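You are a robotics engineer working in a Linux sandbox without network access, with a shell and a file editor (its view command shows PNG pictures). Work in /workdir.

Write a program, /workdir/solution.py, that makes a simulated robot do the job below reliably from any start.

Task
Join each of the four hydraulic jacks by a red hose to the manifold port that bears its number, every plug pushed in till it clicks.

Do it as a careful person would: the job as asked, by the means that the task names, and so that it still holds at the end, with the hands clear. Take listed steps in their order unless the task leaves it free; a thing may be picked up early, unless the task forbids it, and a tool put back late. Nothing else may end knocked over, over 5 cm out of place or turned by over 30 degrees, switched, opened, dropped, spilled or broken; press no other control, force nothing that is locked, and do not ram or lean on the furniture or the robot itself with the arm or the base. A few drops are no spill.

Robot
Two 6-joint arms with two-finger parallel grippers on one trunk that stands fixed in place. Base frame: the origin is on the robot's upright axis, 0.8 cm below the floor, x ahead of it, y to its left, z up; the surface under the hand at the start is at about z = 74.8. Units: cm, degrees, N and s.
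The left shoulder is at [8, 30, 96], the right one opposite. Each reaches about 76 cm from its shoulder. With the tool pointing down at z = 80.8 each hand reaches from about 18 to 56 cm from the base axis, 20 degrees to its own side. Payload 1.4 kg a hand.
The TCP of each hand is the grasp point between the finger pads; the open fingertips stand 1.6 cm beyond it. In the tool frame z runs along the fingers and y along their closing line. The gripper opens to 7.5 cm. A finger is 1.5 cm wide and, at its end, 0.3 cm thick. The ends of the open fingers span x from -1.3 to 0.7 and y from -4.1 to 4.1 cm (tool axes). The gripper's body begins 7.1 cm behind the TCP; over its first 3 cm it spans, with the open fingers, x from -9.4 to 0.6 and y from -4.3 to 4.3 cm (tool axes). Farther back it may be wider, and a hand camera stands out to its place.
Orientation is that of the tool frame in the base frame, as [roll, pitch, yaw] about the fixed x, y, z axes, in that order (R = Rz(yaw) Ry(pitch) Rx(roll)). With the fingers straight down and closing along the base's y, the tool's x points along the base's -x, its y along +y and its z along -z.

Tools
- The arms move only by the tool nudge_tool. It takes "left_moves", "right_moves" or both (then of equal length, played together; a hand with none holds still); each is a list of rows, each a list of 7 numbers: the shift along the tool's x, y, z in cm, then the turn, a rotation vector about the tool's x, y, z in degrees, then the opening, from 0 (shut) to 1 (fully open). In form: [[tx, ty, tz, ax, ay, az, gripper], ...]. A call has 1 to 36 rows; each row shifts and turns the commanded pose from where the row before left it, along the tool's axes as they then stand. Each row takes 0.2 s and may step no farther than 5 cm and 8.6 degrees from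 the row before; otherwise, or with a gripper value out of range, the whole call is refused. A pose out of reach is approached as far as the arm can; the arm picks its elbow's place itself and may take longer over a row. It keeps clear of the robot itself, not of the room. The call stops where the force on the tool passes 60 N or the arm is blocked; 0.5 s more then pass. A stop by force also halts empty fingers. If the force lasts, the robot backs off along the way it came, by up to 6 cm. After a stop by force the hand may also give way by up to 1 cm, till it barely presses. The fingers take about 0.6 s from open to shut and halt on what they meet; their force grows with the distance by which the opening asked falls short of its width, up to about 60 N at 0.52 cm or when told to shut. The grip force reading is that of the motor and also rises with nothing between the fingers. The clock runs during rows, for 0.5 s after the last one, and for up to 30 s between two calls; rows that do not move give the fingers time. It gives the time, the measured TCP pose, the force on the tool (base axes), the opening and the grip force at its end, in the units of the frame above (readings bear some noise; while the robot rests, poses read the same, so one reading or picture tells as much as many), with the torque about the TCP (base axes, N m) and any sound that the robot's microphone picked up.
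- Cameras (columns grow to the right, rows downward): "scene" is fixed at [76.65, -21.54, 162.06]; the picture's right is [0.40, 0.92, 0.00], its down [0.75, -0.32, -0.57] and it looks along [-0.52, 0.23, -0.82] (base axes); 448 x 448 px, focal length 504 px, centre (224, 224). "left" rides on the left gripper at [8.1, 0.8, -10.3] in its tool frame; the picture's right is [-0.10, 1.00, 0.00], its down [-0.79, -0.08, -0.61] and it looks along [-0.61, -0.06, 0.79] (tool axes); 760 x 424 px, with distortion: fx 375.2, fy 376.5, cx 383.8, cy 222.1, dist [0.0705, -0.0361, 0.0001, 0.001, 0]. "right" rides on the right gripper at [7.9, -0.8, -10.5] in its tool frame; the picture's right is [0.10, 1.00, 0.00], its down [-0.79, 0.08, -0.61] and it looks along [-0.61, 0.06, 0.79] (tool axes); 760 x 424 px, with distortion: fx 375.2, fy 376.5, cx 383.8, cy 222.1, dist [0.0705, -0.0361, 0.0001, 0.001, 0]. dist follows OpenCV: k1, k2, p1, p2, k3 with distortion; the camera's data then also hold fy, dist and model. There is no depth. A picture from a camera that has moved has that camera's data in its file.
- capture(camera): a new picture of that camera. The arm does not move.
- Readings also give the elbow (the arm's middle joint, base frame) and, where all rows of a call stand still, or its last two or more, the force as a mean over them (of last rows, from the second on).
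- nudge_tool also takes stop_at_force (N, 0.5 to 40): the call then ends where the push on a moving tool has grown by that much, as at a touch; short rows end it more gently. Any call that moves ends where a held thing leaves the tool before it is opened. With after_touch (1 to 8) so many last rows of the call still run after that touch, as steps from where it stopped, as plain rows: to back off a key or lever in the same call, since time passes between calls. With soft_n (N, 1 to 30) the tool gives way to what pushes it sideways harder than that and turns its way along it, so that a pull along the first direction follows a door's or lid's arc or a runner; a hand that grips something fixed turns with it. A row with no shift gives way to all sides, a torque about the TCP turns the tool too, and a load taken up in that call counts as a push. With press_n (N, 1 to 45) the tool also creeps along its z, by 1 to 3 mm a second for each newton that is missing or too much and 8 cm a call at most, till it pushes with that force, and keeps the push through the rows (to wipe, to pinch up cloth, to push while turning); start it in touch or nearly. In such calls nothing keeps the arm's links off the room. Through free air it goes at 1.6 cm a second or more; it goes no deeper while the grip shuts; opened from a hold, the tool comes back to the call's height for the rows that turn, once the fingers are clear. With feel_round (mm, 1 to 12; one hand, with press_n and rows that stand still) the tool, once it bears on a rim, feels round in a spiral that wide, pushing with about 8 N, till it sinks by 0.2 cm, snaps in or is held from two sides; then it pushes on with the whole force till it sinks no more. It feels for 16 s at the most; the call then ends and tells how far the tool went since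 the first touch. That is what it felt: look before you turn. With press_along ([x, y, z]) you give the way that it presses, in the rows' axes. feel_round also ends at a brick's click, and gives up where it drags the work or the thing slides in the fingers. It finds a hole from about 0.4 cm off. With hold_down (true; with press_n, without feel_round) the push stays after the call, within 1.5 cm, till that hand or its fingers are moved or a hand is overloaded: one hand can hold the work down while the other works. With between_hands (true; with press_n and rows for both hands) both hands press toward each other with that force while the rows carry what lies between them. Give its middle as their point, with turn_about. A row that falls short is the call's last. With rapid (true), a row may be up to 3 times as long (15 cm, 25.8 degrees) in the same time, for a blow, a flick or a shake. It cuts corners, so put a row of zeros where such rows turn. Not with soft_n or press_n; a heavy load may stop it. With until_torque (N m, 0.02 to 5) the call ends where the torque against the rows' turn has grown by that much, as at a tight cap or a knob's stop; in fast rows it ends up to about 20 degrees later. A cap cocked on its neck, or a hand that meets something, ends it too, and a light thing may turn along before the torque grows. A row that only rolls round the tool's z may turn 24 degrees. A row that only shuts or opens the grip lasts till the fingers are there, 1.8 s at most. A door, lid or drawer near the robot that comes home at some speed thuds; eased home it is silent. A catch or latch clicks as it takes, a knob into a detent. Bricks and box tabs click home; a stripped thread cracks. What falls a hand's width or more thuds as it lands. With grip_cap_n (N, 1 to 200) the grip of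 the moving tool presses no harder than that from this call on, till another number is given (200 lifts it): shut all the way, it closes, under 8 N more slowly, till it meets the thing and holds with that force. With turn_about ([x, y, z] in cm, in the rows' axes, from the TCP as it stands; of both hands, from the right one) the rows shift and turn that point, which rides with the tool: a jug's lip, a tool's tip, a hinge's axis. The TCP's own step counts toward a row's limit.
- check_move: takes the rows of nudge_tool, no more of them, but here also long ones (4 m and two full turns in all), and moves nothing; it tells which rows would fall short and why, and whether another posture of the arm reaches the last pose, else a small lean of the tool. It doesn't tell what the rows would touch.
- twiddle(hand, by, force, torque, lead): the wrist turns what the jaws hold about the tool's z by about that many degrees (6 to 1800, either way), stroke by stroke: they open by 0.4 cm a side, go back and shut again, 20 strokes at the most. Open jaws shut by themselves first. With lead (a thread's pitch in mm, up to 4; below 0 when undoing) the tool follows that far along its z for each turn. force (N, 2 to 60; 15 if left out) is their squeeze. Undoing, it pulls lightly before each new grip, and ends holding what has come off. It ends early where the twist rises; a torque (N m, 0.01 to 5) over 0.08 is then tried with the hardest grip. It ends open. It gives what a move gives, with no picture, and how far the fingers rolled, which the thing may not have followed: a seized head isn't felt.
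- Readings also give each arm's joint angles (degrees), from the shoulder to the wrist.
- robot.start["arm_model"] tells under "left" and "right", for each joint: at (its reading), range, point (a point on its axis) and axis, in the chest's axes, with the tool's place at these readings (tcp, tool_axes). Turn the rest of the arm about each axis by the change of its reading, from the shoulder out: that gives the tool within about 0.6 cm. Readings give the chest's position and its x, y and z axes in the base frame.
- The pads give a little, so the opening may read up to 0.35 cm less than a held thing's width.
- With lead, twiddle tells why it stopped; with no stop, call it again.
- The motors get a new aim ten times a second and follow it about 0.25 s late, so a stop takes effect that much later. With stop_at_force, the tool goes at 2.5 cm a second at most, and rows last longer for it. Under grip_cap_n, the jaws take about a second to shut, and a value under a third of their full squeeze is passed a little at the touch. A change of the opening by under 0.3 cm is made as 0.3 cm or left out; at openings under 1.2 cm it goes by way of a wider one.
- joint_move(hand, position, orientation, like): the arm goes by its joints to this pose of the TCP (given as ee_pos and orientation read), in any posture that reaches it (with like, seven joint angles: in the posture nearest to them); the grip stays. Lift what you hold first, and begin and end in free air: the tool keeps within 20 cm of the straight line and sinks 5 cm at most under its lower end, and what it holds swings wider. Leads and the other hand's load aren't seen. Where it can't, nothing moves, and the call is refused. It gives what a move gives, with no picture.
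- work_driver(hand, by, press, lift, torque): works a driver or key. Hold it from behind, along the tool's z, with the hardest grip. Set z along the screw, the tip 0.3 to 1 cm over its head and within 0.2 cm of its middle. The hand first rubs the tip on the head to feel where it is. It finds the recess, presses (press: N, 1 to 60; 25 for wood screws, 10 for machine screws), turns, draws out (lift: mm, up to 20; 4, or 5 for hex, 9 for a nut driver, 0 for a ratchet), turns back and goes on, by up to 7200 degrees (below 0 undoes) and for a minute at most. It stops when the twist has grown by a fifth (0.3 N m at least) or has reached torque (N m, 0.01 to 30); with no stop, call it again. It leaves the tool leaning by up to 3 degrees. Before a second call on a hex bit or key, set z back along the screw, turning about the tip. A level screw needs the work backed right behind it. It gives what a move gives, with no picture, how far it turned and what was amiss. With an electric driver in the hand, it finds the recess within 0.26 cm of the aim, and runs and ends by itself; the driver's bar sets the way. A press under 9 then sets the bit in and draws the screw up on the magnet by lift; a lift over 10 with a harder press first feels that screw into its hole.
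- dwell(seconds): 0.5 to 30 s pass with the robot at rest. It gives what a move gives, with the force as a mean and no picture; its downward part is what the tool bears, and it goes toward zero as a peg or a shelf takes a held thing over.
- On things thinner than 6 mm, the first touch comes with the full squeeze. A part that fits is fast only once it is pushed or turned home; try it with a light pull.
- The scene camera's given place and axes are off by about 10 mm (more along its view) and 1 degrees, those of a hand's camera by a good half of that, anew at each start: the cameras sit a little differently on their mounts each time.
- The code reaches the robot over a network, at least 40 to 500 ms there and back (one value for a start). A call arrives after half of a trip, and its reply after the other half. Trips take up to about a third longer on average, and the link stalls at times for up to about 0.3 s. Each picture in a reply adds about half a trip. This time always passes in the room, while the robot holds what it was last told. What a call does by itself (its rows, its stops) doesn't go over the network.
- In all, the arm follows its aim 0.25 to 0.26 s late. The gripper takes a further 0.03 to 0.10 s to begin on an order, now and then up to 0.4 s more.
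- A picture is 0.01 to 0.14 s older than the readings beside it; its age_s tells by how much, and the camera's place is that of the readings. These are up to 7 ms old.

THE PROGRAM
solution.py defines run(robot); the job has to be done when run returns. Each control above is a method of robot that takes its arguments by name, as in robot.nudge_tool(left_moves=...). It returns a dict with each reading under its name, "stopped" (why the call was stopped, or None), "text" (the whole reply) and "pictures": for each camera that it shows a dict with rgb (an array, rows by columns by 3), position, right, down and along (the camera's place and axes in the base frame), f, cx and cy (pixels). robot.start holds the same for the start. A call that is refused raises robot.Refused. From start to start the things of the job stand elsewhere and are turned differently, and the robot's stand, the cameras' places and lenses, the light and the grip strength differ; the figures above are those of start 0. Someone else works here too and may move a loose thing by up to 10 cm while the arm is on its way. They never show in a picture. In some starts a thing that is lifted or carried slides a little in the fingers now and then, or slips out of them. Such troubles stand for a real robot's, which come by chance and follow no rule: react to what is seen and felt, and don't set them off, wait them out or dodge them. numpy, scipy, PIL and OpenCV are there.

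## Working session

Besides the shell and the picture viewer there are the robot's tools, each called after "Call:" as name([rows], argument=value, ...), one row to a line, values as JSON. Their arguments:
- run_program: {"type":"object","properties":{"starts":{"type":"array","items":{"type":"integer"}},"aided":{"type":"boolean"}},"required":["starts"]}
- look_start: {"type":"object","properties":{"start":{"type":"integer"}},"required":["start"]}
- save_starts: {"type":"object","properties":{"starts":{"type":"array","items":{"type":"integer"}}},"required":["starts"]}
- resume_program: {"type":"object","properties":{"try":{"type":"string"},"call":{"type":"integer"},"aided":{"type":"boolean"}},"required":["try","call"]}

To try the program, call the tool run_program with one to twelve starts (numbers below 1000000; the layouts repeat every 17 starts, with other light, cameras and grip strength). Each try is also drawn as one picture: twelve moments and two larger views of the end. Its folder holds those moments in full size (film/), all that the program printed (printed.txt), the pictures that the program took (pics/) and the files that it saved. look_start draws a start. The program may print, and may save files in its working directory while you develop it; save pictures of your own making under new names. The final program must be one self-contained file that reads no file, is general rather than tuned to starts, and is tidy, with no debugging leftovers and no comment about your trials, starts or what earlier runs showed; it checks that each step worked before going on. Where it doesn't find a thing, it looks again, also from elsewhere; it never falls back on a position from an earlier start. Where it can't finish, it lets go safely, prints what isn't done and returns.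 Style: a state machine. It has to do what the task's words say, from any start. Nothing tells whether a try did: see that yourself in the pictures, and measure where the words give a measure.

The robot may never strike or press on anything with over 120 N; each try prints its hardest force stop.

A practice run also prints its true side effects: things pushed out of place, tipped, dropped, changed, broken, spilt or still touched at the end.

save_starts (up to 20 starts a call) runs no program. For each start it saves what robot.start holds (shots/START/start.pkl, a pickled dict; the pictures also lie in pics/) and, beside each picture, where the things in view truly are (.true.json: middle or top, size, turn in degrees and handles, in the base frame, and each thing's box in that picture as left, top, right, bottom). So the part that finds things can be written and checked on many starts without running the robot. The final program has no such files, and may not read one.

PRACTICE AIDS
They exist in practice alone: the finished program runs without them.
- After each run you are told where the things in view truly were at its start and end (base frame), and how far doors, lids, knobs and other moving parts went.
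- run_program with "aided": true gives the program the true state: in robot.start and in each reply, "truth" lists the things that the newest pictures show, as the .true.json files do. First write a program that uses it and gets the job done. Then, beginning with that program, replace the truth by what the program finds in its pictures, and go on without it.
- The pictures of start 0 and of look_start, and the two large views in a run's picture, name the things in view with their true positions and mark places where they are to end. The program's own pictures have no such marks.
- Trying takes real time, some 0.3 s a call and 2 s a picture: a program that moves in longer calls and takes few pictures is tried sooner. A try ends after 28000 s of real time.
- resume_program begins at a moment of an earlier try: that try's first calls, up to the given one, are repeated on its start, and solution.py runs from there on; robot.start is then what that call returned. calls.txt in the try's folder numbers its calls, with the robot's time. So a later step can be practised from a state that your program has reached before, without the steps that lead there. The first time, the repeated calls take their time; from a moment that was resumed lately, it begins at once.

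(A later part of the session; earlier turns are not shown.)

```bash
cd /workdir && cat parts/d_plug.py parts/e_survey.py parts/f_hose.py
```

```text
# ---------------------------------------------------------------- plugs
# Plug frame: origin in the middle of the brass hexagon, x toward the nipple, z square to a flat.

HEX_CORNER, HEX_FLAT, HEX_END = 1.118, 0.968, 1.195
FERRULE_RADIUS, FERRULE_END = 0.64, -2.75
NIPPLE_RADIUS, NIPPLE_END = 0.4, 2.75
HOSE_RADIUS = 0.35


def around(angle):
    """Directions square to a plug's axis."""
    angle = np.radians(angle)
    return np.stack([0 * angle, np.cos(angle), np.sin(angle)], -1)


def inside_plug(points):
    x, radius = points[..., 0], np.hypot(points[..., 1], points[..., 2]) + 0.02
    flat = np.abs(points @ around(np.array([30, 90, 150])).T).max(-1) + 0.02
    return (((np.abs(x) < HEX_END - 0.02) & (flat < HEX_FLAT))
            | ((x < 0) & (x > FERRULE_END + 0.02) & (radius < FERRULE_RADIUS))
            | ((x < NIPPLE_END - 0.2) & (x > FERRULE_END - 2) & (radius < HOSE_RADIUS)))


def plug_edges(eye):
    """Points on the edges of a plug that show from eye, and the edges' directions, in the plug frame."""
    lines = []
    corners = HEX_CORNER * around(np.arange(6) * 60.0)
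    for corner, before in zip(corners, np.roll(corners, 1, 0)):
        lines.append((corner - HEX_END * EX, corner + HEX_END * EX, 5))
        lines += [(corner + end * EX, before + end * EX, 3) for end in (-HEX_END, HEX_END)]
    facing = np.degrees(np.arctan2(eye[2], eye[1]))
    for radius, first, last, count in ((FERRULE_RADIUS, -HEX_END, FERRULE_END + 0.2, 4),
                                       (NIPPLE_RADIUS, HEX_END, NIPPLE_END - 0.2, 3),
                                       (HOSE_RADIUS, FERRULE_END, FERRULE_END - 0.7, 2)):
        spread = np.degrees(np.arccos(min(1, radius / np.hypot(eye[1], eye[2]))))
        for side in radius * around(facing + np.array([-spread, spread])):
            lines.append((side + first * EX, side + last * EX, count))
    for radius, x, arc in ((FERRULE_RADIUS, -HEX_END, 60), (HOSE_RADIUS + 0.03, FERRULE_END + 0.02, 30)):
        for angle in facing + np.arange(-arc, arc + 1, 30):
            ends = radius * around(angle + np.array([-1, 1])) + x * EX
            lines.append((*ends, 1))
    points = np.vstack([a + np.outer((np.arange(n) + 0.5) / n, b - a) for a, b, n in lines])
    tangents = np.vstack([np.tile(unit(b - a), (n, 1)) for a, b, n in lines])
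    sight = points[:, None] + unit(eye - points)[:, None] * np.arange(0.1, 5, 0.1)[:, None]
    shown = ~inside_plug(sight).any(1)
    return points[shown], tangents[shown]


def mask_plug(view, T):
    """Marks the part of a picture that a plug hides."""
    rings = [x * EX + radius * around(np.arange(0, 360, 30)) for x, radius in
             ((-HEX_END, HEX_CORNER + 0.05), (HEX_END, HEX_CORNER + 0.05), (NIPPLE_END, NIPPLE_RADIUS))]
    outline = cv2.convexHull(np.rint(view.project(apply(T, np.vstack(rings)))).astype(np.int32))
    cv2.fillConvexPoly(view.clear, outline, 0)


def tones(view):
    """A picture as brightness, red against green and green against blue, all as logarithms."""
    level = np.log(cv2.GaussianBlur(view.rgb.astype(np.float32), (0, 0), 0.6) + 14)
    return np.dstack([level.mean(2), 1.5 * (level[..., 0] - level[..., 1]), 1.5 * (level[..., 1] - level[..., 2])])


def plug_spots(eye):
    """Points on the side of a plug toward eye: a row each on its hose, its ferrule and its hexagon."""
    facing = np.degrees(np.arctan2(eye[2], eye[1]))
    return np.array([[x * EX + radius * around(facing + turn) for x in np.linspace(first, last, 4) for turn in (-40, 40)]
                     for radius, first, last in ((HOSE_RADIUS, FERRULE_END - 0.15, FERRULE_END - 0.8),
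                                                 (FERRULE_RADIUS, -HEX_END - 0.15, FERRULE_END + 0.3),
                                                 (HEX_FLAT, 0.15 - HEX_END, HEX_END - 0.15))])


def plug_colours(tone):
    """From the tones at a plug's spots: how much redder its hose and yellower its hexagon is than its ferrule."""
    hose, ferrule, hexagon = np.moveaxis(tone.mean(-2), -2, 0)
    return (hose - ferrule)[..., 1] / 0.8, (hexagon - ferrule)[..., 2] / 0.45


def moved(points, twists):
    """Points under each of many small motions."""
    turns = Rotation.from_rotvec(twists[:, 3:], degrees=True).as_matrix()
    return np.einsum("nij,pj->npi", turns, points) + twists[:, None, :3]


def search_plug(view, T, spread, count=1200):
    """Moves a plug's pose, within about spread (shifts and turns in its own frame), onto its picture."""
    random = np.random.default_rng(0)
    scale = view.K[0, 0] / np.linalg.norm(T[:3, 3] - view.T[:3, 3])
    mean, cov = np.zeros(6), np.diag(np.square(spread))
    for blur in np.maximum(0.8, scale * np.array([0.12, 0.09, 0.06, 0.04, 0.03])):
        image = cv2.GaussianBlur(view.tone, (0, 0), blur)
        at = T @ twist(mean)
        eye = apply(inv(at), view.T[:3, 3])
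        points, tangents = plug_edges(eye)
        pixels, normals = edge_normals(view, apply(at, points), tangents @ at[:3, :3].T)
        shown = view.sees(pixels, 2)
        if shown.sum() < 12:
            break
        twists = random.multivariate_normal(mean, cov, count)
        pixels, across = view.project(apply(T, moved(points[shown], twists))), normals[shown] * blur
        step = np.linalg.norm(sample(image, pixels + across) - sample(image, pixels - across), axis=-1)
        spots = view.project(apply(T, moved(plug_spots(eye).reshape(-1, 3), twists)))
        red, brass = plug_colours(sample(view.tone, spots).reshape(count, 3, -1, 3))
        score = np.minimum(step / 0.25, 1).mean(1) + 0.15 * red + 0.1 * brass - 0.004 * np.square(twists / spread).sum(1)
        best = twists[np.argsort(-score)[:count // 30]]
        mean, cov = best.mean(0), np.cov(best.T) + 0.08 * cov
    return T @ twist(mean)


def find_edges(view, T, reach):
    """The picture's edges next to those of a plug: its points, the pixels found, their normals, and if found."""
    points, tangents = plug_edges(apply(inv(T), view.T[:3, 3]))
    pixels, normals = edge_normals(view, apply(T, points), tangents @ T[:3, :3].T)
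    shown = view.sees(pixels, 3)
    points, pixels, normals = points[shown], pixels[shown], normals[shown]
    if not shown.any():
        return points, pixels, normals, shown[shown]
    offsets = np.arange(-reach - 0.75, reach + 0.8, 0.25)
    along = normals[:, None, None, ::-1] * [1, -1] * np.linspace(-2, 2, 5)[:, None]
    profile = sample(view.tone, (pixels[:, None] + normals[:, None] * offsets[:, None])[:, :, None] + along).mean(2)
    step, offsets = np.linalg.norm(profile[:, 6:] - profile[:, :-6], axis=-1), offsets[3:-3]
    best = (step * np.exp(-0.3 * (offsets / reach) ** 2)).argmax(1)
    found = (best > 0) & (best < len(offsets) - 1) & (step.max(1) > 0.04)
    return points, pixels + normals * offsets[best, None], normals, found


def fit_plug(view, guess, spread):
    """A plug's pose from its edges, starting at a guess; also how well edges and colours agree, from 0 to 1."""
    spread = np.asarray(spread, float)
    T = search_plug(view, guess, spread)
    offset = inv(guess) @ T
    x = np.r_[offset[:3, 3], rotvec(offset[:3, :3])]
    for reach in (3, 2, 2):
        points, pixels, normals, found = find_edges(view, T, reach)
        if found.sum() < 12:
            return T, 0.0

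        def misses(x):
            return np.sum((view.project(apply(guess @ twist(x), points)) - pixels) * normals, 1) / 0.6

        x = robust_fit(lambda x: misses(x)[found], x, np.zeros(6), np.diag(spread ** -2), 1.0)[0]
        T = guess @ twist(x)
    spots = view.project(apply(T, plug_spots(apply(inv(T), view.T[:3, 3]))))
    colours = np.clip(plug_colours(sample(view.tone, spots)), 0, 1)
    if not view.sees(spots[0]).all():
        colours[0] = max(colours[0], 0.8)
    return T, float(np.mean(found & (np.abs(misses(x)) < 1.7)) * colours.min())


# ---------------------------------------------------------------- loose plugs on the table

PLUG_Z = TABLE_Z + HEX_FLAT
SEATED_DEPTH = 1.46
LYING_SPREAD = [0.5, 0.5, 0.2, 10, 5, 7]


def heading(T):
    return np.degrees(np.arctan2(T[1, 0], T[0, 0]))


def tip_of(plug):
    return apply(plug, NIPPLE_END * EX)


def plug_gap(first, second):
    """How unlike two plugs' poses are, in cm on the table."""
    return np.hypot(np.linalg.norm((first - second)[:2, 3]), wrap(heading(first) - heading(second)) / 15)


def seated_pose(socket):
    return pose(None, MOUTHS[socket] + (SEATED_DEPTH - NIPPLE_END) * EX)


def plug_candidates(view, centre, half_size):
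    """Level poses in a patch of the table where brass, steel and red follow each other as on a plug, best first."""
    scale = 4
    xs, ys = (np.arange(c - h, c + h, 1 / scale) for c, h in zip(centre, half_size))
    grid = np.stack(np.meshgrid(xs, ys, [PLUG_Z + 0.5], indexing="ij"), -1)[:, :, 0]
    pixels = view.project(grid)
    tone = sample(view.tone, pixels)
    seen = cv2.erode(view.sees(pixels, 1).astype(np.uint8), np.ones((5, 5)))
    offsets = (np.indices((33, 33)).transpose(1, 2, 0) - 16) / scale
    headings, scores = np.arange(0, 360, 10), []
    for angle in headings:
        along, across = np.moveaxis(offsets @ rot(EZ * angle)[:2, :2], -1, 0)
        hose, ferrule, hexagon = (np.exp(-((along - x) / length) ** 4 - (across / width) ** 4) for x, length, width
                                  in ((-3.35, 0.45, 0.25), (-1.95, 0.5, 0.4), (0, 0.9, 0.6)))
        red = cv2.filter2D(tone[..., 1], -1, hose / hose.sum() - ferrule / ferrule.sum()) / 0.8
        brass = cv2.filter2D(tone[..., 2], -1, hexagon / hexagon.sum() - ferrule / ferrule.sum()) / 0.45
        scores.append(np.minimum(red, brass) + 0.2 * (red + brass))
    scores = np.array(scores) * seen
    score, angle = scores.max(0), headings[scores.argmax(0)]
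    peaks = np.argwhere((score == ndimage.maximum_filter(score, 7)) & (score > 0.75))
    return [pose(rot(EZ * angle[i, j]), [xs[i], ys[j], PLUG_Z]) for i, j in sorted(peaks, key=lambda p: -score[tuple(p)])]


def find_plugs(view, centre=(-20, 0), half_size=(20, 55)):
    """The plugs that lie in a patch of the table, each as its pose and the quality of its fit."""
    found = []
    for guess in plug_candidates(view, centre, half_size)[:20]:
        T, quality = fit_plug(view, guess, LYING_SPREAD)
        if quality > 0.62 and T[2, 3] < PLUG_Z + 2:
            found.append((T, quality))
    return distinct(found)


def distinct(found):
    """Of plugs found at the same place, the best."""
    kept = []
    for T, quality in sorted(found, key=lambda plug: -plug[1]):
        if all(np.linalg.norm((T - other)[:3, 3]) > 1.5 for other, _ in kept):
            kept.append((T, quality))
    return kept


def socket_plug(view, socket):
    """The pose of the plug in a socket, and the quality of its fit."""
    return max((fit_plug(view, seated_pose(socket) @ twist([-0.2, 0, 0, roll, 0, 0]), [0.5, 0.1, 0.15, 12, 5, 3])
                for roll in (0, 30)), key=lambda fit: fit[1])


def bore_shows(view, socket):
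    grey = cv2.GaussianBlur(view.rgb.astype(np.float32).mean(2), (0, 0), 0.6)
    return match_patch(view, grey, MOUTHS[socket], [mouth_template(14)], 0.3, 14)[1].max() > 0.8


# ---------------------------------------------------------------- which plugs share a hose

HOSE_LENGTH, HOSE_STEP = 37.0, 0.5
HOSE_Z = TABLE_Z + HOSE_RADIUS
HOSE_GAP = 6.0  # between the plugs of a hose that lies at ease
NO_HOSE = 35.0  # what it costs to pair two ends with no hose seen between them
SURE = 15.0  # the lead in cost from which a pairing is trusted


def hose_map(view, plugs):
    """What a step of a hose's middle line costs at each pixel: little on a red ridge, more beside it."""
    colour = cv2.GaussianBlur(view.rgb.astype(np.float32), (0, 0), 0.6)
    red = colour[..., 0] - colour[..., 1]
    stubs = view.project(np.reshape([apply(T, (FERRULE_END - 0.6) * EX) for T in plugs], (-1, 3)))
    table = view.project(np.stack(np.meshgrid(np.arange(-28, -2), np.arange(-25, 25), [TABLE_Z]), -1))
    low = np.median(sample(red, table[view.sees(table)]))
    usual = np.median(sample(red, stubs[view.sees(stubs)])) - low if view.sees(stubs).any() else 60
    ridge = (red - low) / np.maximum(cv2.dilate(red, np.ones((25, 25))) - low, max(0.6 * usual, 10))
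    cost = 3 * np.clip(0.95 - ridge, 0, 1) ** 1.5
    off_table = red < 0.35 * low
    cost[off_table | (view.clear == 0)] = 0.5
    cost[[0, -1]] = cost[:, [0, -1]] = 0.5
    return cost


def sag(length):
    """The share of a plug's height over the table that its hose still has after some length."""
    return 1 / (1 + (np.maximum(length, 0) / 9) ** 3)


def follow_hose(view, plug, others):
    """Follows the hose that leaves a plug, by a beam search. Gives what it costs to end at each of the others."""
    turns = np.array([-28, -18, -10, -4, 0, 4, 10, 18, 28])
    start = apply(plug, FERRULE_END * EX)
    ends = np.array([apply(T, FERRULE_END * EX) for T in others])
    ends_at, ends_way = ends[:, 0] + 1j * ends[:, 1], np.array([heading(T) for T in others])
    way = np.full(5, heading(plug) + 180)
    at = complex(*start[:2]) + 1j * np.exp(1j * np.radians(way)) * np.linspace(-0.4, 0.4, 5)
    cost, best = np.zeros(5), np.full(len(others), NO_HOSE)
    trail, paths, heights = at[:, None], [None] * len(others), [start[2]]
    for length in np.arange(HOSE_STEP, 1.25 * HOSE_LENGTH, HOSE_STEP):
        before = np.repeat(at, len(turns))
        way = (way[:, None] + turns).ravel()
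        at = before + HOSE_STEP * np.exp(1j * np.radians(way))
        height = HOSE_Z + 0.1 + (start[2] - HOSE_Z) * sag(length) + (ends[:, 2].min() - HOSE_Z) * sag(HOSE_LENGTH - length)
        line = np.stack([(before + at) / 2, at])
        seen = sample(view.hose_cost, view.project(np.stack([line.real, line.imag, height + 0 * line.real], -1)))
        cost = (cost[:, None] + (turns / 16) ** 2).ravel() + seen.mean(0) - 0.1
        order = np.argsort(cost)
        cells = np.rint(at.real * 5) + 1000 * np.rint(at.imag * 5) + 1e6 * np.rint(way % 360 / 8)
        order = order[np.sort(np.unique(cells[order], return_index=True)[1])][:700]
        at, way, cost = at[order], way[order], cost[order]
        trail = np.c_[trail[order // len(turns)], at]
        heights.append(height)
        arrival = (cost[:, None] + np.abs((at[:, None] - ends_at) / 0.6) ** 2 + (wrap(way[:, None] - ends_way) / 20) ** 2
                   + 5 * np.log1p(((length - HOSE_LENGTH) / 1.2) ** 2))
        for j in np.flatnonzero(arrival.min(0) < best):
            path = trail[arrival[:, j].argmin()]
            best[j], paths[j] = arrival[:, j].min(), np.c_[path.real, path.imag, heights]
    return best, paths


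def pairings(items):
    """All ways to split an even number of items into pairs."""
    if not items:
        yield []
    for k in range(1, len(items)):
        for rest in pairings(items[1:k] + items[k + 1:]):
            yield [(items[0], items[k])] + rest


def hairpin(first, second):
    """The likely middle line of a hose between two plugs."""
    t = np.linspace(0, 1, 200)[:, None]
    for handle in np.arange(4, 30):
        a, b, c, d = (apply(T, (FERRULE_END - back) * EX) for T, back in
                      ((first, 0), (first, handle), (second, handle), (second, 0)))
        curve = (1 - t) ** 3 * a + 3 * t * (1 - t) * ((1 - t) * b + t * c) + t ** 3 * d
        run = np.r_[0, np.cumsum(np.linalg.norm(np.diff(curve, axis=0), axis=1))]
        if run[-1] > HOSE_LENGTH - 1:
            break
    lengths = np.arange(0, run[-1], HOSE_STEP)
    heights = HOSE_Z + (a[2] - HOSE_Z) * sag(lengths) + (d[2] - HOSE_Z) * sag(run[-1] - lengths)
    return np.c_[np.interp(lengths, run, curve[:, 0]), np.interp(lengths, run, curve[:, 1]), heights]


class Hose:
    """A hose's middle line and, for its left and its right end: the plug's pose, its socket (None while it is loose)
    and whether it surely belongs to this hose (None where the plug was not seen and its pose is a guess)."""

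    def __init__(self, plugs, sockets, sure=(True, True), line=None):
        line = hairpin(*plugs) if line is None else line
        way = np.unwrap(np.arctan2(*np.diff(line, axis=0).T[1::-1]))
        order = 1 if way[-1] > way[0] else -1
        self.plugs, self.sockets, self.sure = (list(both)[::order] for both in (plugs, sockets, sure))
        self.line = line[::order]

    def loose_ends(self):
        return [end for end in (0, 1) if self.sockets[end] is None]

    def line_from(self, end):
        return self.line[::-1] if end else self.line

    def after(self, end, socket):
        """The hose as it is likely to lie with an end in a socket: it keeps its bend, so the other end comes along."""
        plugs, sockets = list(self.plugs), list(self.sockets)
        plugs[end], sockets[end] = seated_pose(socket), socket
        if sockets[1 - end] is None:
            side = 1 if end else -1
            gap = np.clip(side * (plugs[1 - end][1, 3] - SOCKET_Y[socket]), HOSE_GAP, HOSE_GAP + 2.5)
            plugs[1 - end] = pose(None, [-3, SOCKET_Y[socket] + side * gap, PLUG_Z])
        return Hose(plugs, sockets)


def gather(sightings):
    """Tells which plugs of different views are the same. Gives for each plug its pose and quality by view, best first."""
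    plugs = []
    for view, found in sightings:
        gaps = np.array([[min(3, plug_gap(T, nearest_sight(plug))) for plug in plugs] for T, _ in found])
        same = dict(zip(*linear_sum_assignment(gaps.reshape(len(found), len(plugs)))))
        for k, fit in enumerate(found):
            if k in same and gaps[k, same[k]] < 3:
                plugs[same[k]][view] = fit
            else:
                plugs.append({view: fit})
    return sorted(plugs, key=lambda plug: -sum(quality - 0.5 for _, quality in plug.values()))


def nearest_sight(plug):
    return plug[min(plug, key=lambda view: np.linalg.norm((view.T - plug[view][0])[:3, 3]))][0]


class Layout:
    """The plugs, and which of them share a hose.

    sightings holds views, each with the loose plugs found in it; before is the layout as it last was."""

    def __init__(self, sightings, seated, partner, before):
        count, plugs = 8 - len(seated), gather(sightings)
        self.surplus = sum(max(quality for _, quality in plug.values()) > 0.72 for plug in plugs) - count
        self.missing = max(0, count - len(plugs))
        self.sockets = [None] * len(plugs[:count]) + [socket for socket in sorted(seated) if partner[socket] not in seated]
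        fixed = [seated_pose(socket) for socket in self.sockets if socket is not None]
        self.ends = [nearest_sight(plug) for plug in plugs[:count]] + fixed
        self.cost = np.zeros((len(self.ends) + self.missing,) * 2)
        self.cost[len(self.ends) - len(fixed):len(self.ends), len(self.ends) - len(fixed):len(self.ends)] = 2 * SURE
        self.lines = {}
        for view, _ in sightings:
            self.trace(view, [plug[view][0] if view in plug else T for plug, T in zip(plugs[:count], self.ends)] + fixed)
        if self.ends and before is not None and before.ends:
            self.recall(before)
        self.ranked = sorted(((sum(self.cost[pair] for pair in pairs), dict(pairs + [pair[::-1] for pair in pairs]))
                              for pairs in pairings(list(range(len(self.cost))))), key=lambda entry: entry[0])
        self.mate = self.ranked[0][1]
        self.hoses = [self.hose(i, j) for i, j in self.mate.items() if i < j and i < len(self.ends)]
        self.hoses += [joined_hose([view for view, _ in sightings], (socket, partner[socket]))
                       for socket in seated if IS_JACK[socket] and partner[socket] in seated]

    def trace(self, view, ends):
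        """Adds what one view tells; its own places of the plugs fit its picture best."""
        cost = np.full(self.cost.shape, NO_HOSE)
        for i, end in enumerate(ends):
            cost[i, :len(ends)], lines = follow_hose(view, end, ends)
            for j, line in enumerate(lines):
                rank = cost[i, j] + np.linalg.norm((view.T - end)[:3, 3])
                if line is not None and rank < self.lines.get((i, j), (np.inf,))[0]:
                    self.lines[i, j] = rank, line
        self.cost += (cost + cost.T) / 2

    def recall(self, before):
        """Adds what is known from before about plugs that lie about where they did."""
        change = 2 * np.log1p(np.square([[plug_gap(T, U) for U in before.ends] for T in self.ends]))
        count, size = len(before.ends), len(self.ends)
        known = np.array([[0.6 * min(before.doubt(i, j), 25) for j in range(count)] for i in range(count)])
        self.cost[:size, :size] += (change[:, None, :, None] + known + change[None, :, None, :]).min((2, 3))

    def note_move(self, old, new):
        """Notes that a plug was brought somewhere else."""
        self.ends[int(np.argmin([plug_gap(old, T) for T in self.ends]))] = new

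    def doubt(self, i, j):
        """How much worse than the best the best pairing is that joins two ends."""
        return next((cost for cost, mate in self.ranked if mate[i] == j), np.inf) - self.ranked[0][0]

    def sure(self, i):
        """Whether it is plain which seated plug, if any, shares this end's hose."""
        seated = [j for j, socket in enumerate(self.sockets) if socket is not None]
        rivals = range(len(self.cost)) if self.mate[i] in seated else seated
        return all(self.doubt(i, j) > SURE for j in rivals if j != self.mate[i])

    def hose(self, i, j):
        if j >= len(self.ends):
            unseen = self.ends[i] @ pose(None, -np.sign(self.ends[i][1, 3]) * HOSE_GAP * EY)
            unseen[2, 3] = PLUG_Z
            return Hose((self.ends[i], unseen), (self.sockets[i], None), (self.sure(i), None))
        line = self.lines[j, i][1] if (j, i) in self.lines else self.lines[i, j][1][::-1] if (i, j) in self.lines else None
        return Hose(*zip(*[(self.ends[k], self.sockets[k], self.sure(k)) for k in (j, i)]), line)


def joined_hose(views, sockets):
    """A hose that is seated at both ends, as the nearest view shows it."""
    first, second = map(seated_pose, sockets)
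    view = min(views, key=lambda view: np.linalg.norm((2 * view.T - first - second)[:3, 3]))
    return Hose((first, second), sockets, line=follow_hose(view, first, [second])[1][0])
```

```bash
cd /workdir && cat parts/g_arm.py parts/g_space.py dev/dbg.py dev/lg.py dev/lay.py dev/build.sh; ls runs | tail -20
```

```text
# ---------------------------------------------------------------- an arm with its camera

JOINT_STIFFNESS = np.array([80, 80, 80, 10, 10, 10])  # N m a radian
CRUISE_Z = 9.0


class Arm:
    """Moves a hand to poses in the rig frame. The soft joints trail their command, so it keeps count of that."""

    def __init__(self, robot, side):
        self.robot, self.side = robot, side
        self.sign = 1 if side == "left" else -1
        self.kinematics = Kinematics(robot.start, side)
        self.calibration = Calibration(self.kinematics)
        self.clicks = 0
        self.read(robot.start)
        self.command = self.reading
        self.opening = min(1.0, self.width / FULL_WIDTH)
        self.seat = inv(self.reading) @ View(robot.start["pictures"][side]).given

    def read(self, reply):
        self.q = np.array(reply[self.side + "_joint angles"])[self.kinematics.used]
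        axes = Rotation.from_euler("xyz", reply[self.side + "_orientation"], degrees=True).as_matrix()
        self.reading = pose(axes, reply[self.side + "_ee_pos"])
        self.width = reply[self.side + "_width"]
        self.listen(reply)

    def listen(self, reply):
        self.clicks += bool(re.search(r"heard:.*(snap|click)", reply["text"]))
        debug_reply(self, reply)

    def tool(self):
        return self.calibration.to_rig(self.q) @ self.reading

    def from_base(self, position, tilt, yaw=0.0):
        """A hand's pose in the rig frame, from its place in the base frame with y toward the arm's own side."""
        base = twist(self.calibration.x[Calibration.BASE])
        return base @ pose(hand_axes(tilt, self.sign * yaw), np.multiply(position, [1, self.sign, 1]))

    def solve(self, goal):
        """The joints' readings at a pose, and their room to their limits in degrees."""
        x = self.calibration.x
        q, room = self.kinematics.inverse(inv(twist(x[Calibration.BASE])) @ goal, self.kinematics.home)
        return q - x[Calibration.OFFSET] - x[Calibration.PLAY], room

    def room(self, *goals):
        return min(self.solve(goal)[1] for goal in goals)

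    def lag(self):
        """The shift and turn by which the command leads the hand."""
        shift, turn = (self.command - self.reading)[:3, 3], rotvec(self.command[:3, :3] @ self.reading[:3, :3].T)
        return np.r_[shift / max(1, np.linalg.norm(shift) / 2), turn / max(1, np.linalg.norm(turn) / 5)]

    def command_for(self, q, lag):
        T = self.kinematics.forward(q)[0] @ inv(self.kinematics.forward(self.q)[0]) @ self.reading
        return pose(rot(lag[3:]) @ T[:3, :3], T[:3, 3] + lag[:3])

    def play(self, commands, step=4.5, turn=8.0, **options):
        """Leads the command through poses, a row at least for each. Tells whether it got to the end."""
        rows, at = [], self.command
        for goal in commands:
            shift, spin = (goal - at)[:3, 3], rotvec(at[:3, :3].T @ goal[:3, :3])
            count = int(max(1, np.ceil(np.linalg.norm(shift) / step), np.ceil(np.linalg.norm(spin) / turn)))
            rows += [np.r_[shift @ at[:3, :3] @ rot(spin * k / count) / count, spin / count, self.opening].tolist()
                     for k in range(count)]
            at = goal
        for first in range(0, len(rows), 36):
            reply = self.robot.nudge_tool(**{self.side + "_moves": rows[first:first + 36]}, **options)
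            self.read(reply)
            if reply["stopped"] or "out of reach" in reply["text"]:
                self.command = self.reading
                return False
        self.command = at
        return True

    def move(self, *goals, step=4.5, lag=None):
        commands = [self.command_for(self.solve(goal)[0], self.lag() if lag is None else lag) for goal in goals]
        return self.play(commands + commands[-1:], step)

    def travel(self, goal, height=CRUISE_Z, step=4.5):
        """Goes to a pose by way of a height that clears plugs and hoses."""
        ends = self.tool(), goal
        raised = [shifted(T, EZ * (height - T[2, 3])) for T in ends if T[2, 3] < height - 0.5]
        return self.move(*raised, goal, step=step)

    def grip(self, opening, force=200):
        self.opening = opening
        self.play([self.command] * 4, grip_cap_n=force)

    def park(self):
        goal = self.from_base([24, 36, 100], 5)
        if np.linalg.norm((goal - self.tool())[:3, 3]) > 5:
            self.travel(goal)

    def loaded(self, goal, lag, point, force):
        """The command that holds the hand at a pose while a point on it presses along x with a force."""
        q = self.solve(goal)[0]
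        T, points, axes = self.kinematics.forward(q)
        torques = np.cross(axes, apply(T @ inv(goal), point) - points) @ (T @ inv(goal))[:3, 0] * force / 100
        return self.command_for(q + np.degrees(torques / JOINT_STIFFNESS), lag)

    def capture(self):
        reply = self.robot.capture(camera=self.side)
        self.listen(reply)
        view = View(reply["pictures"][self.side])
        view.q, self.reading = self.q, view.given @ inv(self.seat)
        mask_fingers(view, self.seat @ twist(self.calibration.x[Calibration.SEAT]), self.width, 2)
        return view

    def capture_past_fingers(self):
        """One picture made of two, with the fingers open and shut, so that they hide next to nothing."""
        view = self.capture()
        self.grip(float(self.opening < 0.5))
        other = self.capture()
        free = [cv2.distanceTransform(v.clear, cv2.DIST_L2, 3) for v in (view, other)]
        gain = np.median(((view.rgb + 1.0) / (other.rgb + 1.0))[np.minimum(*free) > 10], 0)
        view.rgb = np.where((free[1] > free[0])[..., None], np.clip(other.rgb * gain, 0, 255).astype(np.uint8), view.rgb)
        view.clear = view.clear | other.clear
        return view

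    def place(self, view, plugged, keep=0.0, held=None, first=None):
        """Sets a view's pose by the rig's marks. keep tells how much of the joints' play still holds."""
        self.calibration.forget_play(keep)
        clear = view.clear.copy()
        if held is not None:
            view.T = self.calibration.camera(view)
            mask_plug(view, self.tool() @ held)
        view.marks_seen, view.numbers = self.calibration.observe_rig(view, plugged, first)
        view.clear, view.tone = clear, tones(view)
        debug_view(self, view)
        return view


# ---------------------------------------------------------------- room for the hand, and the order of the work

GRIP_BACK, GRIP_UP = 1.4, 0.74  # the TCP behind and over the middle of a held hexagon
PAD_AHEAD = 0.7  # the middle of the pads before the TCP
GRIP_WIDTH = 3.15
PINCH_WIDTH, PINCH_FORCE = 2.4, 25  # for taking a hose or a ferrule
# Ways to take a plug: the fingers' turn against its axis and their tilt. Tilted further, they stand back from the rig.
GRIPS = [(turn, tilt) for tilt in (30, 36) for turn in (0, -12, 12, -24, 24)]
CROWDED, BARRED = 30.0, 100.0  # what a grip costs with a loose thing, or a fixed thing, in the way

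Step = collections.namedtuple("Step", "cost trouble hose end socket arm grip")


def grip_pose(plug, turn=0, tilt=30):
    """The hand's pose on a plug, whatever the plug's roll."""
    pitch = -np.degrees(np.arcsin(plug[2, 0]))
    level = pose(rot(EZ * heading(plug)) @ rot(EY * pitch * (abs(pitch) > 4)), plug[:3, 3])
    return level @ pose(rot(EZ * turn), (PAD_AHEAD - GRIP_BACK) * EX) @ pose(hand_axes(tilt), [-PAD_AHEAD, 0, GRIP_UP])


def grip_width(turn):
    return GRIP_WIDTH + 0.03 * abs(turn)


@functools.lru_cache(None)
def hand_points(width):
    """Points on the fingers and the gripper's body, in the tool frame."""
    behind = np.arange(-1.6, 10, 0.6)
    front = np.interp(behind, [-1.6, 2.1, 5.5, 7.1], [-0.5, -3.9, -9, -9.4])
    thickness = np.interp(behind, [-1.6, 1.16, 4.33, 5.3], [0.3, 0.75, 2.06, 2.6])
    return np.array([[x, side * (width / 2 + out), -z] for z, edge, thick in zip(behind, front, thickness)
                     for x in np.linspace(edge, 0.6, 5) for out in (0, thick) for side in (-1, 1)])


def plug_balls(plug):
    """A plug as a row of balls: x, y, z and radius."""
    places = np.outer([-2.4, -1.7, -0.7, 0, 0.7, 1.7, 2.4], EX)
    return np.c_[apply(plug, places), [FERRULE_RADIUS] * 2 + [HEX_CORNER] * 3 + [NIPPLE_RADIUS] * 2]


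def hose_balls(hose, end=None, skip=5.0):
    """The fixed and the loose parts of a hose as balls, without the plug and the first stretch at an end."""
    line = hose.line if end is None else hose.line_from(end)[int(skip / HOSE_STEP):]
    fixed, loose = [np.zeros((0, 4))], [np.c_[line, np.full(len(line), HOSE_RADIUS)]]
    for other in {0, 1} - {end}:
        (loose if hose.sockets[other] is None else fixed).append(plug_balls(hose.plugs[other]))
    return np.vstack(fixed), np.vstack(loose)


def clutter(hoses, own, end, skip):
    """The fixed and the loose balls of all hoses that an end of one of them has to mind."""
    return [np.vstack(balls) for balls in zip(*[hose_balls(hose, end if hose is own else None, skip) for hose in hoses])]


def ball_distance(points, balls):
    """The least distance from points to balls; points without a height count at any height."""
    return (cdist(points, balls[:, :points.shape[1]]) - balls[:, 3]).min(initial=9.0)


def rig_distance(points):
    x, y, z = points.T
    aside = np.abs(y[:, None] - SOCKET_Y)
    jacks = np.maximum(np.hypot(x - 5, aside[:, IS_JACK].min(1)) - 3.2, z - 7)
    sockets = np.maximum(np.hypot(aside.min(1), z) - 1.3, -x)
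    manifold, plate = np.maximum(3.25 - x, z - 10), np.maximum(1 - x, z - TABLE_Z - 1.2)
    return np.min([jacks, sockets, manifold, plate])


def hand_trouble(hand, width, balls, plug=None):
    """What it costs to lower the hand to a pose, and to lift a plug from there, for the things that are near."""
    fixed, loose = balls
    points = apply(hand, hand_points(width))
    hard = min(rig_distance(points), ball_distance(points, fixed))
    column = apply(hand, [[x, y, 1.6] for x in (-0.5, 0.6) for y in np.linspace(-1, 1, 7) * (width / 2 + 0.15)])
    if plug is not None:
        column = np.vstack([column, plug_balls(plug)[:-2, :3]])
    soft = ball_distance(column[:, :2], np.vstack(balls)) - 0.15
    return BARRED * (hard < 0.2) + CROWDED * (soft < 0) + 10 * max(0, 1 - hard) + 8 * max(0, 0.9 - soft)


def grip_trouble(plug, balls):
    """The cost of each of the GRIPS on a plug."""
    return np.array([hand_trouble(grip_pose(plug, turn, tilt), grip_width(turn), balls, plug)
                     + 0.12 * abs(turn) + 0.3 * (tilt - 30) for turn, tilt in GRIPS])


def reach_trouble(arm, hand):
    room = arm.room(hand, shifted(hand, 7 * EZ))
    return BARRED if room < 3 else 0.2 * max(0, 25 - room)


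def can_push(arm, socket):
    return arm.room(grip_pose(seated_pose(socket))) >= 20


class Planner:
    """Orders the plugs that are left so that each is likely to lie free when its turn comes."""

    def __init__(self, hoses, partner, arms):
        self.arms = arms
        self.hoses = tuple(sorted(hoses, key=lambda hose: -hose.line[:, 1].mean()))
        taken = {socket for hose in hoses for socket in hose.sockets}
        pairs = sorted({tuple(sorted(pair)) for pair in partner.items()}, key=lambda pair: -SOCKET_Y[list(pair)].sum())
        free = iter(pair for pair in pairs if not taken & set(pair))
        self.pairs = [next((pair for pair in pairs if set(pair) & set(hose.sockets)), None) or next(free)
                      for hose in self.hoses]
        for method in (self.rest, self.nearness, self.reach, self.after):
            setattr(self, method.__name__, functools.lru_cache(None)(method))

    def options(self, hoses):
        """Each step that could come next, with the cost of it and of all that follows."""
        for k, (hose, pair) in enumerate(zip(hoses, self.pairs)):
            for end in hose.loose_ends():
                socket = pair[1 - end] if pair[end] in hose.sockets else pair[end]
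                fetch, bring = self.reach(hose, end, socket)
                trouble = fetch + np.max([self.nearness(hose, end, other) for other in hoses], 0)
                arm, grip = np.unravel_index((trouble + bring).argmin(), trouble.shape)
                cost = (min(trouble[arm, grip], 1.5 * CROWDED) + bring[arm, 0]
                        + 0.15 * plug_gap(hose.plugs[end], seated_pose(socket))
                        + 0.9 * self.rest(hoses[:k] + (self.after(hose, end, socket),) + hoses[k + 1:]))
                yield Step(cost, trouble[arm, grip], hose, end, socket, self.arms[arm], GRIPS[grip])

    def rest(self, hoses):
        return min((step.cost for step in self.options(hoses)), default=0.0)

    def after(self, hose, end, socket):
        return hose.after(end, socket)

    def nearness(self, hose, end, other):
        return grip_trouble(hose.plugs[end], hose_balls(other, end if other is hose else None))

    def reach(self, hose, end, socket):
        """By arm, the cost of reaching each grip on a plug and of reaching its socket."""
        rooms = np.array([[arm.room(grip_pose(seated_pose(socket)))] for arm in self.arms])
        return (np.array([[reach_trouble(arm, grip_pose(hose.plugs[end], *grip)) for grip in GRIPS] for arm in self.arms]),
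                np.where(rooms < 20, 25, 0.1 * np.maximum(0, 60 - rooms)))


def plan_drag(hoses, hose, end, arms, least):
    """How to pull a plug clear by its ferrule or its hose, by at least some way.

    Gives the arm, the hand's pose on the hose and the motion to make, or None."""
    plug, line = hose.plugs[end], hose.line_from(end)
    holds = [(0.0, apply(plug, -2.3 * EX), plug[:3, 0])]
    holds += [(k * HOSE_STEP, line[k], line[k - 2] - line[k + 2]) for k in range(3, 26, 2)]
    pinches = []
    for (length, point, way), turn, arm in itertools.product(holds, (0, -20, 20), arms):
        level = pose(rot(EZ * (np.degrees(np.arctan2(way[1], way[0])) + turn)), [*point[:2], PLUG_Z - 0.2])
        hand = level @ pose(hand_axes(30), [-PAD_AHEAD, 0, GRIP_UP])
        cost = hand_trouble(hand, PINCH_WIDTH, clutter(hoses, hose, end, length + 5))
        if cost < BARRED:
            pinches.append((cost + reach_trouble(arm, hand) + 0.8 * length + 0.1 * abs(turn), arm, hand))
    balls = clutter(hoses, hose, end, HOSE_LENGTH / 2)
    raised = balls[0], balls[1][balls[1][:, 2] > PLUG_Z + 0.5]
    plans = []
    for cost, arm, hand in sorted(pinches, key=lambda pinch: pinch[0])[:4]:
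        for back, aside in itertools.product((1, 4, 7), np.arange(-10.5, 11, 1.5)):
            swing = np.clip(2.5 * aside - heading(plug), -30, 30)
            motion = pose(rot(EZ * swing), hand[:3, 3] + [-back, aside, 0]) @ pose(None, -hand[:3, 3])
            lying = motion @ plug
            if hose.sockets[1 - end] is not None:
                lying[0, 3] = max(lying[0, 3], min(plug[0, 3], -3))
            way = max(hand_trouble(shifted(motion @ hand, share * np.array([back, -aside, 0])), 1.0, raised)
                      for share in np.linspace(0, 0.8, 6))
            total = (cost + way + grip_trouble(lying, balls).min() + 0.4 * np.hypot(back, aside)
                     + 0.3 * min(CROWDED, grip_trouble(shifted(lying, -1.5 * np.sign(aside) * EY), balls).min()))
            if total < BARRED and np.hypot(back, aside) > least:
                plans.append((total, arm, hand, motion))
    return next((plan[1:] for plan in sorted(plans, key=lambda plan: plan[0]) if plan[1].room(plan[3] @ plan[2]) > 3), None)


def free_spot(hoses, hose, end, arms):
    """A pose on the table, near where a plug lay, at which each of these arms can take it."""
    plug, balls = hose.plugs[end], clutter(hoses, hose, end, HOSE_LENGTH / 2)
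    spots = [pose(None, [x, y, PLUG_Z]) for x in (-4, -8, -12, -16) for y in np.arange(-36, 37, 1.5)]
    spots.sort(key=lambda spot: hand_trouble(grip_pose(spot), GRIP_WIDTH + 1.5, balls, spot) + 0.5 * plug_gap(spot, plug))
    return next((spot for spot in spots if all(arm.room(grip_pose(spot)) > 18 for arm in arms)), plug)


# ---- debug
import pickle, time, builtins, traceback
np.set_printoptions(precision=2,suppress=True,linewidth=220,legacy='1.25')
LOG=[]; STATS=[]; _f=None; LAST={}; LAYOUTS=[]; CHECK={}
def euler(T): return Rotation.from_matrix(T[:3,:3]).as_euler('xyz',degrees=True)
def debug(*a,loud=False):
    if _f: builtins.print('%5.0f c%d v%d'%(LAST.get('clock',0),LAST.get('calls',0),len(LOG)-1),*a,file=_f,flush=True)
    if loud: builtins.print('%.0f'%LAST.get('clock',0),*a)
def debug_set(o,**k): o.__dict__.update(k)
def debug_reply(arm,r):
    LAST['clock']=r.get('clock',LAST.get('clock')); LAST['truth']=r.get('truth'); LAST['calls']=LAST.get('calls',-2)+1; LAST['F']=r.get(arm.side+'_ft_force')
    extra=[l for l in r['text'].split('\n') if not l.startswith(('left_','right_','chest','clock','stops so far')) and 'joints allow' not in l and 'mean force' not in l and l.strip()]
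    if extra and LAST['clock']>0 and (LAST['F'] or 'heard' in r['text']): debug('   !!',arm.side,[e[:90] for e in extra],'F',LAST['F'])
def debug_view(arm,v):
    LOG.append(dict(side=arm.side,jpg=cv2.imencode('.jpg',v.rgb,[cv2.IMWRITE_JPEG_QUALITY,94,cv2.IMWRITE_JPEG_SAMPLING_FACTOR,cv2.IMWRITE_JPEG_SAMPLING_FACTOR_444])[1],K=v.K,dist=v.dist,given=v.given,T=v.T,q=v.q,n=v.marks_seen,marks=getattr(v,'marks',None),x=arm.calibration.x.copy(),truth=LAST['truth'],tool=arm.tool(),clear=cv2.imencode('.png',v.clear)[1],width=arm.width,command=arm.command,reading=arm.reading,clock=LAST['clock'],held=getattr(LAST.get('job'),'held',None),plug=getattr(LAST.get('job'),'plug',None)))
    v.index=len(LOG)-1
def debug_layout(layout,sightings):
    LAYOUTS.append(dict(hoses=[dict(h.__dict__) for h in layout.hoses],views=[v.index for v,_ in sightings],cost=layout.cost,seated=set(LAST['job'].seated),call=LAST['calls'],x=[a.calibration.x.copy() for a in LAST['job'].arms]))
def debug_stat(click,socket,force,shove,misses):
    if click: STATS.append('%d:%s'%(socket,'+'.join(map(str,shove or [force])))+'m'*misses)
def debug_state(job,state):
    LAST['job']=job
    debug('==',state.__name__,job.arm.side,job.step and job.step.socket)
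    if state.__name__=='survey':
        CHECK[LAST['calls']]=dict(clock=LAST['clock'],arm=job.arms.index(job.arm),job={k:copy.deepcopy(getattr(job,k)) for k in 'number partner seated failures drags setbacks'.split()},
            layout=job.layout and dict(ends=list(job.layout.ends),ranked=job.layout.ranked),
            arms=[dict(x=a.calibration.x.copy(),cov=a.calibration.cov.copy(),rest={k:copy.deepcopy(getattr(a,k)) for k in 'clicks q reading width command opening seat'.split()}) for a in job.arms])
def _resume(robot):
    name=open('/workdir/dev/resume.txt').read().split()[0]
    D=pickle.load(open(f'/workdir/runs/{name}/state.pkl','rb'))
    call,c=min(D['check'].items(),key=lambda kv:abs(kv[1]['clock']-robot.start['clock']))
    class R: pass
    r=R(); r.start=D['start']; r.nudge_tool=robot.nudge_tool; r.capture=robot.capture; r.Refused=robot.Refused; LAST['start']=D['start']
    job=Job(r); job.__dict__.update(c['job']); job.arm=job.arms[c['arm']]; LAST['calls']=call; LAST['clock']=c['clock']
    if c['layout']: job.layout=Layout.__new__(Layout); job.layout.__dict__.update(c['layout'])
    for a,d in zip(job.arms,c['arms']): a.calibration.x,a.calibration.cov=d['x'],d['cov']; a.__dict__.update(d['rest'])
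    job.locate=job.survey; job.run()
_run=run
def run(robot):
    global _f
    _f=open('log.txt','w'); t=time.time(); LAST['start']=robot.start
    try: _resume(robot) if robot.start['clock']>1 else _run(robot)
    except Exception: debug(traceback.format_exc(),loud=True)
    finally:
        debug(' '.join(STATS),'views',len(LOG),'real %.0f cpu %.0f'%(time.time()-t,time.process_time()),loud=True)
        pickle.dump(LOG,open('log.pkl','wb')); pickle.dump(dict(layouts=LAYOUTS,check=CHECK,start=LAST['start']),open('state.pkl','wb'))
import sys,pickle,glob; sys.path.insert(0,'/workdir/dev')
from sol import *
from sheet import sheet
def folder(run): return sorted(glob.glob(f'/workdir/runs/*{run}'))[-1]
def load(run): return pickle.load(open(folder(run)+'/log.pkl','rb'))
def state(run): return pickle.load(open(folder(run)+'/state.pkl','rb'))
def getview(e):
    v=View.__new__(View); v.rgb=cv2.imdecode(e['jpg'],1); v.K=e['K']; v.dist=e['dist']; v.given=e['given']; v.T=e['T']; v.q=e['q']
    v.size=np.array(v.rgb.shape[1::-1]); v.clear=cv2.imdecode(e['clear'],0); v.tone=tones(v); return v
def getarms(start,xs):
    class R: pass
    r=R(); r.start=start; arms=[Arm(r,s) for s in ('left','right')]
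    for a,x in zip(arms,xs): a.calibration.x=x
    return arms
def gethoses(y):
    out=[]
    for d in y['hoses']: h=Hose.__new__(Hose); h.__dict__.update(d); out.append(h)
    return out
def overlay(im,v,T,col=(0,255,0)):
    P,Tn=plug_edges(apply(inv(T),v.T[:3,3]))
    for p,t in zip(P,Tn):
        a,b=v.project(apply(T,[p-0.08*t,p+0.08*t])); cv2.line(im,tuple(np.int32(a*16)),tuple(np.int32(b*16)),col,1,cv2.LINE_AA,4)
if __name__=='__main__':
    L=load(sys.argv[1]); Y=state(sys.argv[1])['layouts']; ims=[]; idx=[int(a) for a in sys.argv[2:]]
    for i in idx:
        e=L[i]; v=getview(e); im=v.rgb[...,::-1].copy()
        if e['marks'] is not None:
            for p in e['marks'][1]: cv2.circle(im,tuple(np.int32(p)),3,(0,255,0),1)
        for y in Y:
            if i in y['views']:
                for h in y['hoses']:
                    cv2.polylines(im,[np.int32(v.project(h['line'])*16)],False,(255,255,0),1,cv2.LINE_AA,4)
                    for T in h['plugs']: cv2.circle(im,tuple(np.int32(v.project(T[:3,3]))),2,(255,0,0),-1)
        ims.append(im)
    sheet(ims,'/workdir/v/show.png',min(2,len(ims)),1.0 if len(ims)<=4 else 0.8,labels=idx,flip=True)
import sys; sys.path.insert(0,'/workdir/dev')
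from lg import *
from PIL import Image
def draw(layouts,titles,out='/workdir/v/show.png',cols=4,S=5):
    W,H=int(80*S),int(40*S); ims=[]
    for y,t in zip(layouts,titles):
        im=np.full((H,W,3),255,np.uint8)
        P=lambda p:np.int32(np.stack([(40-np.asarray(p)[...,1])*S,(7-np.asarray(p)[...,0])*S],-1))
        for x in range(-30,6,5): cv2.line(im,tuple(P([x,40])),tuple(P([x,-40])),(230,230,230))
        for k in range(8): cv2.rectangle(im,tuple(P([0,SOCKET_Y[k]+1.3])),tuple(P([3,SOCKET_Y[k]-1.3])),(130,130,130),-1)
        for h,c in zip(y['hoses'],[(200,0,0),(0,0,200),(200,0,200),(0,150,150)]): cv2.polylines(im,[P(h['line'])],False,c,2,cv2.LINE_AA)
        for h in y['hoses']:
            for T,s,sure in zip(h['plugs'],h['sockets'],h['sure']):
                cv2.line(im,tuple(P(apply(T,-2.75*EX))),tuple(P(apply(T,2.75*EX))),(0,0,0),2)
                cv2.line(im,tuple(P(apply(T,-0.4*EX))),tuple(P(apply(T,0.4*EX))),(0,160,0) if s is not None else (220,170,0) if sure else (190,190,190),int(1.8*S))
                if s is None and T[2,3]>PLUG_Z+0.35: cv2.putText(im,'%.1f'%(T[2,3]-PLUG_Z),tuple(P(T[:3,3])+[8,0]),0,0.35,(0,0,255))
        cv2.putText(im,str(t),(3,13),0,0.42,(0,0,0)); cv2.rectangle(im,(0,0),(W-1,H-1),(0,0,0))
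        ims.append(im)
    while len(ims)%cols: ims.append(ims[0]*0+255)
    Image.fromarray(np.vstack([np.hstack(ims[i:i+cols]) for i in range(0,len(ims),cols)])).save(out)
if __name__=='__main__':
    Ls=[];ts=[]
    for r in sys.argv[1:]:
        r,_,sl=r.partition(':'); Y=list(enumerate(state(r)['layouts']))
        if sl: Y=[Y[int(k)] for k in sl.split(',')]
        Ls+=[y for _,y in Y]; ts+=['%s #%d v%s'%(r,k,y['views']) for k,y in Y]
    draw(Ls,ts)
#!/bin/bash
cd /workdir
cat parts/*.py dev/dbg.py > dev/sol.py
cat parts/*.py | grep -v '^ *debug[_a-z]*(' > dev/final.py
if [ "$1" = final ]; then cp dev/final.py solution.py; else cp dev/sol.py solution.py; fi
python -m py_compile dev/sol.py
009_start14
009_start15
009_start16
009_start9
010_start0
010_start12
011_start0
011_start12
012_start0
013_start0
014_start0
014_start12
014_start16
014_start6
015_start0
016_start0
017_start0
017_start12
017_start5
017_start9
```

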